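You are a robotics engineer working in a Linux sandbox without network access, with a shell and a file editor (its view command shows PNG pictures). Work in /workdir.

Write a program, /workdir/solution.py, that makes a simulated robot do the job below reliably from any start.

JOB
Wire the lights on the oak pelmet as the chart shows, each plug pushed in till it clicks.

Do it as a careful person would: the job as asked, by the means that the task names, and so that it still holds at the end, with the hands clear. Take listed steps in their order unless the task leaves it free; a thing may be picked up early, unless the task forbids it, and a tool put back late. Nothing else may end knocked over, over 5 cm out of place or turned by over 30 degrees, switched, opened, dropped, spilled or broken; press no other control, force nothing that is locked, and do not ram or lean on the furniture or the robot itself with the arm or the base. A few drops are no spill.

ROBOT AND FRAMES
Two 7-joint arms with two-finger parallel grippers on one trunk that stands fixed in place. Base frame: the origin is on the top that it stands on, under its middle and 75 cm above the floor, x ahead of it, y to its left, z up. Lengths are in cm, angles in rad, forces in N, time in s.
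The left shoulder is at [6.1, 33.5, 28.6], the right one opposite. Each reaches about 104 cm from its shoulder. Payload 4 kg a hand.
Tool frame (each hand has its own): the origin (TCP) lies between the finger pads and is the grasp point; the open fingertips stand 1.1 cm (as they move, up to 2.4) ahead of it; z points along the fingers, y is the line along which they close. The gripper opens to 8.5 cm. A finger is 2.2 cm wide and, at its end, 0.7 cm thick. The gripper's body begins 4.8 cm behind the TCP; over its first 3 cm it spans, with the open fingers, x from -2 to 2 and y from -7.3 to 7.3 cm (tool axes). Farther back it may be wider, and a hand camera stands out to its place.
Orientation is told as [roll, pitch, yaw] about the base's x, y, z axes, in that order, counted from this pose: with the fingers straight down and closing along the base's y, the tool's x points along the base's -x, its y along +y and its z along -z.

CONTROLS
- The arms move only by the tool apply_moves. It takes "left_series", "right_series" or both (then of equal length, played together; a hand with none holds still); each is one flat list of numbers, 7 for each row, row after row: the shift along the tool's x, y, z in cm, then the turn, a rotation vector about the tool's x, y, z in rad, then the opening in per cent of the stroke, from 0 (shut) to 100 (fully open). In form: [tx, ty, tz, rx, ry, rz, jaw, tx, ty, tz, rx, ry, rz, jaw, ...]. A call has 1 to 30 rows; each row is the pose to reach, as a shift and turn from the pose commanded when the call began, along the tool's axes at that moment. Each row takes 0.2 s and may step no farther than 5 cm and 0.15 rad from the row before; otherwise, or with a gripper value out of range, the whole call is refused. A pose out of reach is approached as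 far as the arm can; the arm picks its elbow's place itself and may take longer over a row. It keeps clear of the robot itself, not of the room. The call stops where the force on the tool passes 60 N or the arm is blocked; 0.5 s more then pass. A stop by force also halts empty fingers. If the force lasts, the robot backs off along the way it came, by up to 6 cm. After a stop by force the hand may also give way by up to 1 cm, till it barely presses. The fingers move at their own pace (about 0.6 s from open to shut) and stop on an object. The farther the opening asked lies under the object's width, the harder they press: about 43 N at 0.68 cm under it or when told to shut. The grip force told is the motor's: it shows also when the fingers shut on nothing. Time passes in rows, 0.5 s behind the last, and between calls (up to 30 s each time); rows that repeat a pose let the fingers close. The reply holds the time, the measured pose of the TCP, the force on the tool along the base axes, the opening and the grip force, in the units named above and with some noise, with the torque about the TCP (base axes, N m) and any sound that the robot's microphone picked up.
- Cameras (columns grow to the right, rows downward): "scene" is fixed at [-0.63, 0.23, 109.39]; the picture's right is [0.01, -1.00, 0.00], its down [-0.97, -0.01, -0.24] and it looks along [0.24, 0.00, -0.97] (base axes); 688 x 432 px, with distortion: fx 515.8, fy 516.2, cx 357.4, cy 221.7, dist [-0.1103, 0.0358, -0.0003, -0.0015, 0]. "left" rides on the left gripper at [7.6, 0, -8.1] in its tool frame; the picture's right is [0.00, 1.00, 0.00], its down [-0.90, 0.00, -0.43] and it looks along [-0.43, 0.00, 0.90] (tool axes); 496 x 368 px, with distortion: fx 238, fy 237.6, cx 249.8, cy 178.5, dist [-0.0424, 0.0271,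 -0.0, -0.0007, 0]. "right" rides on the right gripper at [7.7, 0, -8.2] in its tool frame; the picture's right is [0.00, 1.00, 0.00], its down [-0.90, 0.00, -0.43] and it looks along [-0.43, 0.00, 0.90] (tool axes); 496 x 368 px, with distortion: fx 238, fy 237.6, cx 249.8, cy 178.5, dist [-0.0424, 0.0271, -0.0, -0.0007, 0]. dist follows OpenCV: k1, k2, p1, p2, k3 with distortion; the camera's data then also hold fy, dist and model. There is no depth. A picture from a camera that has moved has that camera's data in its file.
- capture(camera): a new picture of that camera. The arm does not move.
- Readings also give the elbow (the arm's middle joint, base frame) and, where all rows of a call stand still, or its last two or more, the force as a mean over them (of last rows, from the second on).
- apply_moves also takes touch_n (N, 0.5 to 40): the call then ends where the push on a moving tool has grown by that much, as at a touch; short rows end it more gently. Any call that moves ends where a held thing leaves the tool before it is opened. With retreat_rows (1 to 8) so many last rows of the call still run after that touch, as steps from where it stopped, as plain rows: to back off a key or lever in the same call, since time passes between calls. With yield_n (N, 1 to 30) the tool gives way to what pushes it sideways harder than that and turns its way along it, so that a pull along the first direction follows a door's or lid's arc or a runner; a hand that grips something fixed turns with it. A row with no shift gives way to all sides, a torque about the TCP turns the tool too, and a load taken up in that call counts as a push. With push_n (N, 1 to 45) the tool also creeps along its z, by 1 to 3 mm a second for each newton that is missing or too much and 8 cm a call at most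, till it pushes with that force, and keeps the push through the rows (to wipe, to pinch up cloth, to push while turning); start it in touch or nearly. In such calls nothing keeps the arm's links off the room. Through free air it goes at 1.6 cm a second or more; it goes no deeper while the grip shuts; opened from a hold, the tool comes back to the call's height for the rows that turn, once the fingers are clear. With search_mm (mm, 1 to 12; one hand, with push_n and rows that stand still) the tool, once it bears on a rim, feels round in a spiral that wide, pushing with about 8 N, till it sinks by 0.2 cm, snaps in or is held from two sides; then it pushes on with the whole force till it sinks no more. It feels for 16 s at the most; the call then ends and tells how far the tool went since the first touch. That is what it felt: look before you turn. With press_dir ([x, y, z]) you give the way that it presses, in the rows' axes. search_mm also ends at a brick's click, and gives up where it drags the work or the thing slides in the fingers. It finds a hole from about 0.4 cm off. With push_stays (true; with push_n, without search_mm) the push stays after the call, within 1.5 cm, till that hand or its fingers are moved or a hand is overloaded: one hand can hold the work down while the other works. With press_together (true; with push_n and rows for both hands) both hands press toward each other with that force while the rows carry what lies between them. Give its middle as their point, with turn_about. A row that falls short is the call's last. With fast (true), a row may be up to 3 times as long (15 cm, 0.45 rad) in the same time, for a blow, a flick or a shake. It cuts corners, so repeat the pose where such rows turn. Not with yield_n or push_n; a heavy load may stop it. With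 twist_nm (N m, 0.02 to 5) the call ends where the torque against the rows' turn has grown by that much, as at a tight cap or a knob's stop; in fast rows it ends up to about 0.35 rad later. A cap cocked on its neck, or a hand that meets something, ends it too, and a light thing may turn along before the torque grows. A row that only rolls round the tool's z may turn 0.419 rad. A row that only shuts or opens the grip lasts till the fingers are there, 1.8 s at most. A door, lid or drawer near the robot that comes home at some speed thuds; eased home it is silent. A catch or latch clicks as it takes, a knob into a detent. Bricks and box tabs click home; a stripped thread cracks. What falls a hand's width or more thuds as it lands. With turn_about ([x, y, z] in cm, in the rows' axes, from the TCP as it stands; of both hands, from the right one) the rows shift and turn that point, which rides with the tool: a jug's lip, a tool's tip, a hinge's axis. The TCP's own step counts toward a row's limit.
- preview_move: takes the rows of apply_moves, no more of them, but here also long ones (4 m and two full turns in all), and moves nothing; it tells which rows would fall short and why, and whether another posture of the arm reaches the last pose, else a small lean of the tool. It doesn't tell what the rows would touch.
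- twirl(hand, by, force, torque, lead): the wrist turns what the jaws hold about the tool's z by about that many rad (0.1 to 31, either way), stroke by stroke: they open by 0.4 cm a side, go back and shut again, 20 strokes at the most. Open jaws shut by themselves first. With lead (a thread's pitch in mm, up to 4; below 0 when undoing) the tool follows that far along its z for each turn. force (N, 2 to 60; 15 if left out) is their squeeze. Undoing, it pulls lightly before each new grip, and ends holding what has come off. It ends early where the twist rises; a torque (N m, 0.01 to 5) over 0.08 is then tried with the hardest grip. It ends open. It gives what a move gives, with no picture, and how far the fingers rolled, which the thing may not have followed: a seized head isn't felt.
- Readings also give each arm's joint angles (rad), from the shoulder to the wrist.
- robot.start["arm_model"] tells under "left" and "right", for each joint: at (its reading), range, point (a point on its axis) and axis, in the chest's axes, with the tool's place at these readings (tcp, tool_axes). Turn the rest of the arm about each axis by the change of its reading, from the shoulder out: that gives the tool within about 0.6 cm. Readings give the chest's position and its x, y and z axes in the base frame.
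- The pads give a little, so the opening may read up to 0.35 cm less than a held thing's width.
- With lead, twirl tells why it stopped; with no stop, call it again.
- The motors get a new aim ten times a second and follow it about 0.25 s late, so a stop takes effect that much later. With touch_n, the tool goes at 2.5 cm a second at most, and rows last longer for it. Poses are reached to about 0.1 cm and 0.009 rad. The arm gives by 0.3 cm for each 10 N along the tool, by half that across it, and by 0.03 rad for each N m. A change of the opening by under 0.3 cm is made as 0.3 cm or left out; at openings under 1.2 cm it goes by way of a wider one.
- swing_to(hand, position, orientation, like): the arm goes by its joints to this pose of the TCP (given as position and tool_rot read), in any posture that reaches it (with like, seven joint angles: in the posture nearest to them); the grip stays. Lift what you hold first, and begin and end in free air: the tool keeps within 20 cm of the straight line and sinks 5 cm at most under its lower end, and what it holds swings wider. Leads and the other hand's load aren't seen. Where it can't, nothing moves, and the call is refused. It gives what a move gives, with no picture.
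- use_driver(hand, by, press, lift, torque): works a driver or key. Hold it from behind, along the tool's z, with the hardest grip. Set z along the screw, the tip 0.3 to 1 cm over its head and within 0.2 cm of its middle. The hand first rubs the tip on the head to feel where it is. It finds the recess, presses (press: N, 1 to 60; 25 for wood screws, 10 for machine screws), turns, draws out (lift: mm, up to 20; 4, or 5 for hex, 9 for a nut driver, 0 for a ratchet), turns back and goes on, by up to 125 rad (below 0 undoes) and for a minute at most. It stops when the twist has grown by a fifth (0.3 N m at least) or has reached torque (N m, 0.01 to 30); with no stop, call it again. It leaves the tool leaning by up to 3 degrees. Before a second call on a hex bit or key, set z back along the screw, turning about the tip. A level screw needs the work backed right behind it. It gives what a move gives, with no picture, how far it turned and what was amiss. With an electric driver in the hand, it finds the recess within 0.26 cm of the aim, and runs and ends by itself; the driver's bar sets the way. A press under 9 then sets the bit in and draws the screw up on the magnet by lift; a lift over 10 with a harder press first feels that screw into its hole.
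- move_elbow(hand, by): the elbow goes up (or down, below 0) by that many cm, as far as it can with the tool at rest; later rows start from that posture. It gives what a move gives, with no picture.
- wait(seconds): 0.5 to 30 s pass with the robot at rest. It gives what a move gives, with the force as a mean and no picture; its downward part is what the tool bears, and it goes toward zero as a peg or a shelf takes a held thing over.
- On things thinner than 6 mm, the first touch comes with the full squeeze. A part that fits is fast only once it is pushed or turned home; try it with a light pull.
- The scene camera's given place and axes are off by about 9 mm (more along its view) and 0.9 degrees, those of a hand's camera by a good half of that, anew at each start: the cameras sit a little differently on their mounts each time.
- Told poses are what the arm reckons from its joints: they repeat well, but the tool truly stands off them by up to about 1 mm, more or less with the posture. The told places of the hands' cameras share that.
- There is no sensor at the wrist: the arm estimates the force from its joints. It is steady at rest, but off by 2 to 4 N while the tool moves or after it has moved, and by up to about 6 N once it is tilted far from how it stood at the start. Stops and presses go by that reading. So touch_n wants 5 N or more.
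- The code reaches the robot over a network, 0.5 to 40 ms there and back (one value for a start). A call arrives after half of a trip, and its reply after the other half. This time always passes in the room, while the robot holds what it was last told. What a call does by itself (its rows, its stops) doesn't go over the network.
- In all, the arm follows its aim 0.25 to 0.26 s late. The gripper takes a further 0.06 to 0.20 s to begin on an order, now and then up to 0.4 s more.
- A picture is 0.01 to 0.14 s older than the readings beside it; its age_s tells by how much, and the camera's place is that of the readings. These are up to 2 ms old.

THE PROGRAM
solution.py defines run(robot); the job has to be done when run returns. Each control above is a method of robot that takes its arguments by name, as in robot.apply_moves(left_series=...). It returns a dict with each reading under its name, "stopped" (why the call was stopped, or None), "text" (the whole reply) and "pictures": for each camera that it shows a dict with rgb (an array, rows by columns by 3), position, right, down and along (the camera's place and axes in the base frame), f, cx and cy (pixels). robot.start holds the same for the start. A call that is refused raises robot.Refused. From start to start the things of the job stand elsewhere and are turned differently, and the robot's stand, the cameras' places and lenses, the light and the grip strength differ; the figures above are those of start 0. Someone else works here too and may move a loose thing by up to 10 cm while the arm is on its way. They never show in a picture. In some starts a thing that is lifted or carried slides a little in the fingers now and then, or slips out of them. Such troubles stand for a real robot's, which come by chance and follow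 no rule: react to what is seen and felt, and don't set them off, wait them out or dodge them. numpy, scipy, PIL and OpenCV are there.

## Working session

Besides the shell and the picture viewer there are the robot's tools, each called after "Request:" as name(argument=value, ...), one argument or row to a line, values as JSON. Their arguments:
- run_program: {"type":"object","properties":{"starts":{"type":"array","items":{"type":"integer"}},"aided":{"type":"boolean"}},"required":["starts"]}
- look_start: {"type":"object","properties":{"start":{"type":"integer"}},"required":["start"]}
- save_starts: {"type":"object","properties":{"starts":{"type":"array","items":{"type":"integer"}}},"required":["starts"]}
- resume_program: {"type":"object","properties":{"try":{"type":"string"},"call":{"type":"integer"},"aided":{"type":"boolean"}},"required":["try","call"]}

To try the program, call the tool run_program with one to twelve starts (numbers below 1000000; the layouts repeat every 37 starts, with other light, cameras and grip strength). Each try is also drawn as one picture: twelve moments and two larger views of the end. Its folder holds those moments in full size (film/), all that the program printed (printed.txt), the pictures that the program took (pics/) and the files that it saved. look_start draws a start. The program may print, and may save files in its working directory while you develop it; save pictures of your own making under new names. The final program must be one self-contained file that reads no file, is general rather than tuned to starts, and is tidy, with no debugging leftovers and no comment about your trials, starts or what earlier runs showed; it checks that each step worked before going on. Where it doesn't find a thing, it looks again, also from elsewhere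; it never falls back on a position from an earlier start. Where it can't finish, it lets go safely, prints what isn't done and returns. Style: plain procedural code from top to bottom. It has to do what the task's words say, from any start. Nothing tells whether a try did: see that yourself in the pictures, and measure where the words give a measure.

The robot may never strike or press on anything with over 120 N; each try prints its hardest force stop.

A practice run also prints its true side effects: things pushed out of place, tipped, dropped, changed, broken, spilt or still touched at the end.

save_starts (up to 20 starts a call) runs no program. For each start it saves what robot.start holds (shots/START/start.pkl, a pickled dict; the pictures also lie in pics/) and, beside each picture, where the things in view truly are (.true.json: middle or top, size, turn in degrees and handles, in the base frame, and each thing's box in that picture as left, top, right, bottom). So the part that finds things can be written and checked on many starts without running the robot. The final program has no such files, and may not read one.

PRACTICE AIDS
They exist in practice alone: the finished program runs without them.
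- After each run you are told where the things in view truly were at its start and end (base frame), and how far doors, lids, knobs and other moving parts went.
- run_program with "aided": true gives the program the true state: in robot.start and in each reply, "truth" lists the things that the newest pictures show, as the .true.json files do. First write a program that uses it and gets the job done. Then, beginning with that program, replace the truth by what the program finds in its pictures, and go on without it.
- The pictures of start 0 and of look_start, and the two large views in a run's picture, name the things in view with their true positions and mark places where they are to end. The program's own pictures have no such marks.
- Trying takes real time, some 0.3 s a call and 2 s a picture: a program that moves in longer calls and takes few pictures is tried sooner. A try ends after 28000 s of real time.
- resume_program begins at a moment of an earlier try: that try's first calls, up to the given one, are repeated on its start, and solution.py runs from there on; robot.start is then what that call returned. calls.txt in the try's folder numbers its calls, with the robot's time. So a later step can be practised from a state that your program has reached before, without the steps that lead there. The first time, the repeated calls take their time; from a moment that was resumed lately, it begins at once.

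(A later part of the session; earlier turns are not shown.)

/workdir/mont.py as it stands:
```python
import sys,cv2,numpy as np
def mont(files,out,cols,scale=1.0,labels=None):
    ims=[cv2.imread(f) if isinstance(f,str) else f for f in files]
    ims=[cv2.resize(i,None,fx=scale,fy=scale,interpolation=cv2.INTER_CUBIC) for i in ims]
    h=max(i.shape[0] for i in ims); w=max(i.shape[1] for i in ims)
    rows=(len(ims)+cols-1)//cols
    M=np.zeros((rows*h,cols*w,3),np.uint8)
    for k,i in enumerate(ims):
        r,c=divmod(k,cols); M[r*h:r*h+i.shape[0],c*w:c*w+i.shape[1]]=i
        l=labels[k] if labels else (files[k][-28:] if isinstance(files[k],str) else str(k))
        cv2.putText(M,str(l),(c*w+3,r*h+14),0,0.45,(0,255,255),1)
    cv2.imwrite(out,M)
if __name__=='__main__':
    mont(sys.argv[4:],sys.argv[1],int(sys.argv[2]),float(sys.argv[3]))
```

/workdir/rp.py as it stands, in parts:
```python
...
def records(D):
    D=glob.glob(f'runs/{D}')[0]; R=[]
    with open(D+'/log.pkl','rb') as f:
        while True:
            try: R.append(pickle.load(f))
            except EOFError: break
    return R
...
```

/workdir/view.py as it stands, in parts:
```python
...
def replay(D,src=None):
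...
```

Request:
run_program(
  starts=[0,2,5,7,10,19],
  aided=true,
)

```text
start 0: the program ran to its end; ended at 744 s after 579 calls; force stops 0; side effects: none; picture: runs/010_start0/film.png
truly, at the start (base frame, cm): black lead middle [23.4, 36.2, 0.7]; black plug middle [25.3, 31.5, 0.7], turned -87.0 degrees; red lead middle [11.2, 22.9, 0.3]; red plug middle [19.2, 26.5, 0.7], turned -93.0 degrees; red plug middle [18.7, 18.5, 0.7], turned -93.0 degrees; white lead middle [11.4, -2.1, 0.3]; white plug middle [21.6, 3.3, 0.7], turned -103.0 degrees; white plug middle [18.4, -11.4, 0.7], turned -103.0 degrees; blue lead middle [21.1, -11.4, 0.3]; blue plug middle [30.4, -0.5, 0.7], turned -90.0 degrees; blue plug middle [30.3, -17.5, 0.7], turned -90.0 degrees; yellow lead middle [18.1, -31.1, 0.3]; yellow plug middle [26.0, -27.5, 0.7], turned -93.0 degrees; yellow plug middle [25.6, -35.5, 0.7], turned -93.0 degrees; wiring chart middle [54.0, 29.2, 12.1], turned -89.0 degrees; sealant gun middle [67.5, -9.0, 12.6], turned -180.0 degrees
truly, at the end (base frame, cm): black lead middle [26.3, 33.7, 1.6]; black plug middle [33.1, 29.3, 3.1], turned -90.0 degrees; red lead middle [25.5, 7.7, 2.2]; red plug middle [33.1, 12.5, 3.1], turned -90.0 degrees; red plug middle [33.1, 2.8, 3.2], turned -91.0 degrees; white lead middle [24.9, 15.8, 1.9]; white plug middle [33.0, 25.7, 3.1], turned -90.0 degrees; white plug middle [33.0, 6.1, 3.2], turned -90.0 degrees; blue lead middle [26.6, -19.0, 1.7]; blue plug middle [33.1, -4.1, 3.1], turned -90.0 degrees; blue plug middle [33.1, -32.5, 3.1], turned -90.0 degrees; yellow lead middle [25.6, -5.6, 1.6]; yellow plug middle [33.1, -0.7, 3.1], turned -90.0 degrees; yellow plug middle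 [33.0, -10.5, 3.1], turned -90.0 degrees; brass edge pull middle [35.9, -55.7, 2.3], turned -90.0 degrees; coin cup middle [27.1, -55.9, 2.7], turned -89.0 degrees
DIN r ok; DOUT l aside [-15.  -0.] True; S1 r ok; L1 r ok; DOUT l ok; SIN r ok; S3 l miss; S3 r miss; S2 l ok; L2 l ok; L3 r ok; S3 l ok; left: set()

start 2: the program ran to its end; ended at 599 s after 464 calls; force stops 0; side effects: none; picture: runs/010_start2/film.png
truly, at the start (base frame, cm): black lead middle [28.6, 41.8, 0.7]; black plug middle [30.6, 37.5, 0.7], turned -86.0 degrees; red lead middle [26.0, 27.8, 0.3]; red plug middle [34.0, 31.2, 0.7], turned -94.0 degrees; red plug middle [33.5, 23.3, 0.7], turned -94.0 degrees; white lead middle [21.0, 10.5, 0.3]; white plug middle [30.4, 17.4, 0.7], turned -94.0 degrees; white plug middle [29.3, 2.4, 0.7], turned -94.0 degrees; blue lead middle [21.6, -14.5, 0.3]; blue plug middle [33.7, -11.1, 0.7], turned -117.0 degrees; blue plug middle [26.1, -26.3, 0.7], turned -117.0 degrees; yellow lead middle [26.8, -26.1, 0.3]; yellow plug middle [35.1, -23.2, 0.7], turned -98.0 degrees; yellow plug middle [34.0, -31.1, 0.7], turned -98.0 degrees; wiring chart middle [61.7, 34.2, 12.1], turned -91.0 degrees; note clip middle [42.6, -35.0, 3.4], turned -90.0 degrees
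truly, at the end (base frame, cm): black lead middle [31.3, 38.8, 1.6]; black plug middle [38.0, 34.3, 3.1], turned -90.0 degrees; red lead middle [30.5, 12.6, 1.9]; red plug middle [38.1, 17.5, 3.1], turned -90.0 degrees; red plug middle [38.1, 7.7, 3.1], turned -90.0 degrees; white lead middle [30.0, 20.9, 2.0]; white plug middle [38.1, 30.7, 3.1], turned -90.0 degrees; white plug middle [38.1, 11.1, 3.2], turned -90.0 degrees; blue lead middle [31.7, -13.3, 1.8]; blue plug middle [38.1, 0.9, 3.1], turned -90.0 degrees; blue plug middle [38.1, -27.5, 3.1], turned -90.0 degrees; yellow lead middle [30.7, -0.6, 1.6]; yellow plug middle [38.1, 4.3, 3.1], turned -90.0 degrees; yellow plug middle [38.1, -5.5, 3.1], turned -90.0 degrees; coin cup middle [32.1, -50.9, 2.7], turned -89.0 degrees; coin cup middle [23.5, -50.9, 2.7], turned -90.0 degrees
DIN l ok; DOUT r aside [-16.  12.] True; S1 l ok; L1 l ok; DOUT l ok; SIN r ok; S3 r ok; S2 r ok; L2 r ok; L3 r ok; left: set()

start 5: the program ran to its end; ended at 749 s after 612 calls; force stops 0; side effects: none; picture: runs/010_start5/film.png
truly, at the start (base frame, cm): black lead middle [24.2, 34.0, 0.7]; black plug middle [27.6, 27.8, 0.7], turned -91.0 degrees; red lead middle [12.5, 20.9, 0.3]; red plug middle [20.6, 24.1, 0.7], turned -96.0 degrees; red plug middle [19.8, 16.1, 0.7], turned -96.0 degrees; white lead middle [18.6, 12.8, 0.3]; white plug middle [29.8, 15.7, 0.7], turned -115.0 degrees; white plug middle [23.4, 2.2, 0.7], turned -115.0 degrees; blue lead middle [17.3, -12.5, 0.3]; blue plug middle [28.4, -6.4, 0.7], turned -103.0 degrees; yellow lead middle [18.5, -34.5, 0.3]; yellow plug middle [24.9, -28.6, 0.7], turned -75.0 degrees; yellow plug middle [27.0, -36.3, 0.7],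 turned -75.0 degrees; sealant gun middle [67.5, -9.0, 12.6], turned -180.0 degrees; wiring chart middle [57.4, 29.5, 12.1], turned -90.0 degrees; note clip middle [37.6, -40.0, 3.4], turned -90.0 degrees
truly, at the end (base frame, cm): black lead middle [26.3, 33.7, 1.5]; black plug middle [33.1, 29.3, 3.1], turned -90.0 degrees; red lead middle [25.6, 7.6, 1.8]; red plug middle [33.1, 12.5, 3.1], turned -90.0 degrees; red plug middle [33.1, 2.7, 3.1], turned -90.0 degrees; white lead middle [25.0, 15.9, 1.8]; white plug middle [33.1, 25.7, 3.1], turned -90.0 degrees; white plug middle [33.1, 6.1, 3.1], turned -90.0 degrees; blue lead middle [26.8, -18.2, 1.4]; blue plug middle [33.1, -4.1, 3.1], turned -89.0 degrees; blue plug middle [33.1, -32.5, 3.0], turned -90.0 degrees; yellow lead middle [25.7, -5.6, 1.7]; yellow plug middle [33.1, -0.7, 3.1], turned -90.0 degrees; yellow plug middle [33.1, -10.5, 3.1], turned -90.0 degrees; coin cup middle [27.1, -55.9, 2.7], turned -89.0 degrees; brass edge pull middle [35.9, -55.7, 2.3], turned -90.0 degrees
DIN l ok; SIN l aside [-12.  -2.] True; S1 r ok; L1 r ok; DOUT l ok; SIN r ok; S3 l ok; S2 l ok; L2 l ok; L3 r ok; left: set()

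start 7: the program ran to its end; ended at 717 s after 576 calls; force stops 0; side effects: none; picture: runs/010_start7/film.png
truly, at the start (base frame, cm): black lead middle [23.3, 34.0, 0.7]; black plug middle [24.5, 27.2, 0.7], turned -92.0 degrees; red lead middle [11.5, 21.3, 0.3]; red plug middle [20.0, 23.3, 0.7], turned -103.0 degrees; red plug middle [18.2, 15.6, 0.7], turned -103.0 degrees; white lead middle [14.7, -2.6, 0.4]; white plug middle [26.2, -0.6, 0.7], turned -121.0 degrees; white plug middle [18.6, -13.6, 0.7], turned -121.0 degrees; blue lead middle [13.4, -12.8, 0.3]; blue plug middle [25.3, -8.6, 0.7], turned -113.0 degrees; blue plug middle [18.6, -24.3, 0.7], turned -113.0 degrees; yellow lead middle [19.2, -26.4, 0.3]; yellow plug middle [25.2, -20.1, 0.7], turned -71.0 degrees; yellow plug middle [27.8, -27.7, 0.7], turned -71.0 degrees; wiring chart middle [56.3, 29.5, 12.1], turned -93.0 degrees; note clip middle [37.6, -40.0, 3.4], turned -90.0 degrees
truly, at the end (base frame, cm): black lead middle [26.3, 33.7, 1.6]; black plug middle [33.1, 29.3, 3.1], turned -90.0 degrees; red lead middle [25.6, 7.6, 1.9]; red plug middle [33.1, 12.5, 3.1], turned -90.0 degrees; red plug middle [33.1, 2.7, 3.1], turned -90.0 degrees; white lead middle [25.0, 15.8, 1.8]; white plug middle [33.1, 25.7, 3.1], turned -90.0 degrees; white plug middle [33.1, 6.1, 3.1], turned -90.0 degrees; blue lead middle [20.0, -11.1, 0.8]; blue plug middle [33.1, -4.1, 3.1], turned -90.0 degrees; blue plug middle [22.2, -25.3, 0.7], turned -134.0 degrees; yellow lead middle [25.6, -5.5, 2.0]; yellow plug middle [33.1, -0.7, 3.1], turned -90.0 degrees; yellow plug middle [33.1, -10.5, 3.1], turned -90.0 degrees; brass edge pull middle [35.9, -55.7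, 2.3], turned -90.0 degrees; coin cup middle [27.1, -55.9, 2.7], turned -89.0 degrees
DIN r ok; S1 r ok; L1 r ok; DOUT l ok; SIN r ok; S3 l ok; S2 l ok; L2 l ok; L3 r miss; L3 r miss; L3 r miss; L3 r miss; L3 r miss; left: {'LAMP 3'}

start 10: the program ran to its end; ended at 753 s after 623 calls; force stops 0; side effects: none; picture: runs/010_start10/film.png
truly, at the start (base frame, cm): black lead middle [28.6, 26.6, 0.7]; black plug middle [30.7, 21.5, 0.7], turned -93.0 degrees; red lead middle [24.1, 10.1, 0.3]; red plug middle [31.7, 14.5, 0.7], turned -87.0 degrees; red plug middle [32.1, 6.5, 0.7], turned -87.0 degrees; white lead middle [10.9, -7.9, 0.3]; white plug middle [19.2, 0.3, 0.7], turned -86.0 degrees; white plug middle [20.3, -14.7, 0.7], turned -86.0 degrees; blue lead middle [23.7, -31.7, 0.3]; blue plug middle [33.8, -24.1, 0.7], turned -95.0 degrees; blue plug middle [32.2, -41.1, 0.7], turned -95.0 degrees; yellow lead middle [25.0, -34.6, 0.3]; yellow plug middle [31.1, -28.3, 0.7], turned -72.0 degrees; yellow plug middle [33.6, -35.9, 0.7], turned -72.0 degrees; note clip middle [42.6, -50.0, 3.4], turned -90.0 degrees; note clip middle [42.6, -55.0, 3.4], turned -90.0 degrees
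truly, at the end (base frame, cm): black lead middle [31.3, 23.7, 1.6]; black plug middle [38.0, 19.3, 3.1], turned -90.0 degrees; red lead middle [30.5, -2.4, 1.9]; red plug middle [38.1, 2.5, 3.1], turned -90.0 degrees; red plug middle [38.0, -7.3, 3.1], turned -90.0 degrees; white lead middle [30.0, 5.9, 1.9]; white plug middle [38.1, 15.7, 3.1], turned -90.0 degrees; white plug middle [38.1, -3.9, 3.2], turned -90.0 degrees; blue lead middle [26.8, -23.7, 0.8]; blue plug middle [38.1, -14.1, 3.1], turned -90.0 degrees; blue plug middle [30.6, -38.8, 0.7], turned -133.0 degrees; yellow lead middle [29.1, -14.0, 1.3]; yellow plug middle [38.1, -10.7, 3.1], turned -90.0 degrees; yellow plug middle [34.4, -20.3, 1.1], turned -112.0 degrees; coin cup middle [32.1, -58.7, 2.7], turned -92.0 degrees; coin cup middle [23.5, -58.7, 2.7], turned -87.0 degrees
DIN l ok; S1 r ok; L1 l ok; DOUT l ok; SIN r miss; SIN l ok; S3 r ok; S2 r ok; L2 l miss; L2 l miss; nopush; nopush; nopush; L2 r fail; nopush; nopush; L2 l fail; left: {'LAMP 2', 'LAMP 3'}

start 19: the program ran to its end; ended at 663 s after 538 calls; force stops 0; side effects: none; picture: runs/010_start19/film.png
truly, at the start (base frame, cm): black lead middle [29.7, 23.2, 0.7]; black plug middle [33.8, 16.6, 0.7], turned -92.0 degrees; red lead middle [18.6, 1.4, 0.4]; red plug middle [25.8, 6.4, 0.7], turned -82.0 degrees; red plug middle [26.8, -1.6, 0.7], turned -83.0 degrees; white lead middle [24.3, -4.5, 0.3]; white plug middle [33.1, 3.0, 0.7], turned -90.0 degrees; white plug middle [33.1, -12.0, 0.7], turned -90.0 degrees; blue lead middle [20.7, -22.1, 0.3]; blue plug middle [31.6, -15.7, 0.7], turned -102.0 degrees; blue plug middle [28.2, -32.4, 0.7], turned -102.0 degrees; yellow lead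 middle [20.5, -41.8, 0.3]; yellow plug middle [27.7, -36.8, 0.7], turned -83.0 degrees; yellow plug middle [28.7, -44.8, 0.7], turned -83.0 degrees; note clip middle [42.6, -50.0, 3.4], turned -90.0 degrees; note clip middle [42.6, -55.0, 3.4], turned -90.0 degrees
truly, at the end (base frame, cm): black lead middle [31.3, 23.7, 1.5]; black plug middle [38.0, 19.3, 3.1], turned -90.0 degrees; red lead middle [30.7, -2.4, 1.7]; red plug middle [38.1, 2.5, 3.1], turned -90.0 degrees; red plug middle [38.1, -7.3, 3.0], turned -89.0 degrees; white lead middle [30.0, 5.9, 1.8]; white plug middle [38.0, 15.7, 3.1], turned -90.0 degrees; white plug middle [38.1, -3.9, 3.2], turned -90.0 degrees; blue lead middle [24.6, -21.0, 0.8]; blue plug middle [38.0, -14.1, 3.1], turned -90.0 degrees; blue plug middle [28.2, -32.3, 0.7], turned -106.0 degrees; yellow lead middle [26.7, -14.0, 1.1]; yellow plug middle [38.0, -10.7, 3.1], turned -90.0 degrees; yellow plug middle [24.1, -25.3, 0.7], turned -168.0 degrees; coin cup middle [32.1, -58.7, 2.7], turned -92.0 degrees; coin cup middle [23.5, -58.7, 2.7], turned -87.0 degrees
DIN l ok; DOUT l aside [-6. 16.] True; S1 r ok; DOUT l ok; L1 l ok; SIN l caught; SIN r miss; SIN l ok; S3 r ok; S2 r ok; L2 l miss; L2 l miss; L2 l miss; left: {'LAMP 2', 'LAMP 3'}
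```

```bash
cd /workdir; ls runs; cat > ana.py <<'E'
# in-hand estimates against truth
import sys
from view import *
for D in sys.argv[1:]:
    o=replay(D); R=records(D); V=o['views']; out=[]
    for i,s in o['ev']:
        if s.strip().startswith('r') and ' o' in s:
            v=V[i]; T=[t for t in v['truth'] if t['name'].endswith('plug')]
            t=min(T,key=lambda t:np.linalg.norm(t['centre']-v['tcp']))
            d=np.array(t['centre'])-v['tcp']
            out.append(f"{i}{t['name'][:3]} {s.strip()} [{d[0]:.1f} {d[2]:.1f} {t['tilt']}]")
    print(D,' | '.join(out))
E
(python3 ana.py 010_start0 010_start2 010_start5 > /tmp/a1 &  python3 ana.py 010_start7 010_start10 010_start19 > /tmp/a2; wait); cat /tmp/a1 /tmp/a2
```

```text
003_start0
004_start0
005_start0
006_start0
007_start0
007_start1
007_start2
008_start10
008_start11
008_start12
008_start3
008_start6
008_start9
009_start0
009_start11
009_start2
010_start0
010_start10
010_start19
010_start2
010_start5
010_start7
010_start0 59bla r0.28 o-0.20 [0.6 -1.8 90] | 74bla r0.13 o-0.15 [0.6 -1.8 90] | 127red r0.56 o0.18 [0.9 -2.1 90] | 142red r0.28 o0.18 [0.9 -1.9 90] | 157red r0.28 o0.18 [0.9 -1.9 90] | 188red r0.45 o-0.05 [0.7 -2.0 90] | 203red r0.44 o0.03 [0.7 -2.0 90] | 218red r0.44 o0.03 [0.7 -2.0 90] | 250whi r0.50 o0.03 [0.8 -2.0 90] | 265whi r0.51 o-0.05 [0.6 -2.2 90] | 280whi r0.66 o0.08 [0.7 -2.3 90] | 310whi r0.56 o-0.37 [0.5 -2.3 89] | 325whi r0.77 o-0.27 [0.6 -2.5 88] | 340whi r0.62 o-0.42 [0.4 -2.3 88] | 407yel r0.16 o0.00 [0.7 -1.8 90] | 438yel r0.62 o0.00 [0.7 -2.0 86] | 453yel r0.32 o-0.02 [0.8 -2.0 90] | 468yel r0.16 o0.00 [0.8 -2.0 90] | 499blu r0.28 o-0.02 [0.6 -1.9 90] | 514blu r0.32 o-0.07 [0.5 -1.9 90] | 529blu r0.31 o-0.10 [0.5 -2.0 90] | 560blu r0.14 o-0.20 [0.5 -1.8 90]
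010_start2 59bla r0.00 o-0.17 [0.3 -1.9 90] | 110red r0.14 o-0.15 [0.3 -2.0 90] | 141red r0.30 o-0.12 [0.4 -1.8 90] | 156red r0.44 o-0.30 [0.3 -2.1 90] | 171red r0.31 o-0.25 [0.3 -1.9 90] | 201whi r0.16 o-0.15 [0.2 -2.0 90] | 230whi r0.50 o-0.27 [0.5 -2.2 90] | 245whi r0.62 o-0.25 [0.5 -2.2 88] | 260whi r0.28 o-0.27 [0.5 -1.8 88] | 290blu r0.45 o-0.10 [0.6 -2.0 90] | 305blu r0.29 o-0.10 [0.6 -1.8 90] | 320blu r0.43 o-0.07 [0.7 -2.0 90] | 355yel r0.15 o-0.27 [0.5 -1.9 90] | 385yel r0.59 o0.10 [0.6 -1.8 89] | 400yel r0.25 o-0.32 [0.5 -1.9 89] | 415yel r0.14 o-0.22 [0.6 -1.9 89] | 445blu r0.22 o-0.27 [0.3 -2.2 90]
010_start5 59bla r0.47 o-0.02 [0.5 -2.2 90] | 74bla r0.31 o-0.15 [0.4 -1.9 90] | 89bla r0.31 o-0.17 [0.3 -2.1 90] | 142red r0.14 o-0.35 [0.3 -2.1 90] | 157red r0.27 o-0.30 [0.5 -1.9 90] | 172red r0.28 o-0.37 [0.4 -1.9 90] | 203red r0.44 o-0.12 [0.8 -2.2 92] | 218red r0.44 o-0.10 [0.8 -2.0 90] | 233red r0.26 o-0.07 [0.9 -1.9 90] | 264whi r0.65 o0.30 [0.8 -2.1 90] | 279whi r0.47 o0.05 [0.5 -2.0 90] | 294whi r0.45 o0.03 [0.4 -2.0 90] | 325whi r0.60 o-0.22 [0.6 -2.1 90] | 340whi r0.44 o-0.15 [0.6 -2.0 88] | 355whi r0.60 o-0.20 [0.7 -2.2 91] | 386blu r0.50 o0.20 [0.6 -1.9 90] | 401blu r0.44 o0.25 [0.6 -1.8 90] | 416blu r0.29 o0.08 [0.5 -1.8 90] | 451yel r0.44 o-0.02 [0.5 -1.9 90] | 466yel r0.15 o0.18 [0.7 -1.7 85] | 498yel r0.30 o0.15 [0.7 -1.7 89] | 513yel r0.47 o-0.05 [0.5 -2.0 90] | 528yel r0.34 o-0.20 [0.5 -1.9 90] | 559blu r0.48 o-0.12 [0.2 -2.1 90] | 574blu r0.40 o-0.12 [0.3 -2.0 89] | 589blu r0.43 o-0.17 [0.3 -2.1 89]
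010_start7 59bla r0.15 o-0.52 [0.4 -1.9 90] | 74bla r0.34 o-0.42 [0.5 -2.0 90] | 89bla r0.27 o-0.47 [0.5 -1.9 90] | 119red r0.15 o-0.20 [0.5 -1.8 90] | 150red r0.38 o-0.20 [0.7 -2.0 90] | 165red r0.33 o-0.12 [0.8 -1.9 90] | 180red r0.20 o-0.07 [0.8 -1.9 90] | 211whi r0.72 o0.03 [0.7 -2.1 90] | 226whi r0.33 o-0.15 [0.6 -1.9 89] | 241whi r0.60 o-0.10 [0.5 -2.1 90] | 272whi r0.55 o-0.62 [0.2 -2.2 89] | 287whi r0.44 o-0.17 [0.6 -2.0 89] | 302whi r0.42 o-0.12 [0.7 -1.9 89] | 332blu r0.32 o-0.25 [0.5 -1.8 90] | 347blu r0.43 o-0.30 [0.4 -2.0 90] | 362blu r0.29 o-0.40 [0.3 -1.8 90] | 398yel r0.41 o0.03 [0.6 -1.9 90] | 413yel r0.30 o0.00 [0.7 -1.6 83] | 428yel r0.14 o0.03 [0.6 -1.7 83] | 462yel r0.29 o-0.35 [0.4 -1.9 88] | 477yel r0.31 o-0.05 [0.7 -1.8 90] | 492yel r0.37 o-0.10 [0.7 -1.9 90]
010_start10 59bla r0.44 o-0.12 [0.6 -2.1 90] | 74bla r0.43 o-0.15 [0.6 -2.1 90] | 89bla r0.29 o-0.15 [0.6 -1.9 90] | 118red r0.15 o-0.27 [0.4 -1.9 90] | 147red r0.30 o-0.17 [0.6 -2.0 90] | 162red r0.00 o-0.42 [0.4 -2.0 90] | 177red r0.47 o-0.37 [0.5 -2.2 90] | 207whi r0.63 o-0.10 [0.6 -2.3 90] | 222whi r0.30 o-0.07 [0.6 -1.9 90] | 237whi r0.58 o-0.22 [0.6 -2.3 90] | 280whi r0.44 o0.05 [0.5 -1.8 90] | 295whi r0.50 o0.13 [0.7 -1.9 90] | 310whi r0.77 o0.13 [0.6 -2.1 88] | 339blu r-0.15 o-0.10 [0.5 -1.7 90] | 373yel r0.14 o-0.05 [0.7 -1.9 90] | 430yel r-1.46 o-0.20 [-0.3 -1.4 64] | 458yel r0.21 o-1.92 [0.5 -1.4 68] | 473yel r0.19 o-1.88 [0.5 -1.4 66] | 500yel r0.31 o-1.95 [0.5 -1.5 68] | 537yel r0.39 o-0.37 [0.5 -1.8 69] | 552yel r0.72 o-2.02 [0.5 -2.0 69] | 567yel r0.41 o-0.37 [0.5 -1.8 69] | 596yel r0.67 o-2.05 [0.5 -2.1 69]
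010_start19 59bla r0.44 o-0.27 [0.6 -2.1 90] | 74bla r0.46 o-0.25 [0.6 -2.1 90] | 89bla r0.45 o-0.30 [0.5 -2.2 90] | 141red r0.45 o-0.10 [0.4 -1.8 88] | 156red r0.28 o-0.17 [0.4 -1.8 90] | 171red r0.30 o-0.20 [0.5 -1.8 90] | 201whi r0.60 o0.08 [0.6 -1.9 81] | 216whi r0.59 o0.00 [0.6 -2.2 90] | 231whi r0.60 o0.15 [0.7 -2.1 90] | 260red r0.34 o-0.30 [0.5 -2.2 91] | 275red r0.30 o-0.35 [0.4 -1.9 90] | 290red r0.46 o-0.32 [0.4 -2.1 90] | 356whi r0.54 o-0.05 [0.5 -2.1 87] | 371whi r0.62 o0.05 [0.6 -2.1 88] | 386whi r0.59 o-0.05 [0.6 -2.1 88] | 416blu r0.29 o-0.27 [0.6 -2.0 90] | 431blu r0.30 o-0.27 [0.5 -2.0 90] | 446blu r0.29 o-0.42 [0.5 -2.1 90] | 480yel r0.16 o-0.17 [0.3 -2.0 90]
```

```bash
cd /workdir; python3 - <<'E'
from view import *
ims=[];lab=[]
for D,I in (('010_start0',(1,2,5,6,7,10,11)),('010_start7',(3,4,8)),('010_start10',(7,8,9,11)),('010_start19',(1,2,3,4,5,6,10))):
    S=replay(D)['surveys']
    for i in I:
        if i<len(S): s=S[i]; ims.append(s[1]); lab.append(f"{D[9:]}:{s[0]} "+' '.join(w for w in s[2].split() if not(w[0] in 'ro' and '.' in w))[:50])
mont(ims,'v/a.png',3,0.85,lab)
E
```

```text
(no output)
```

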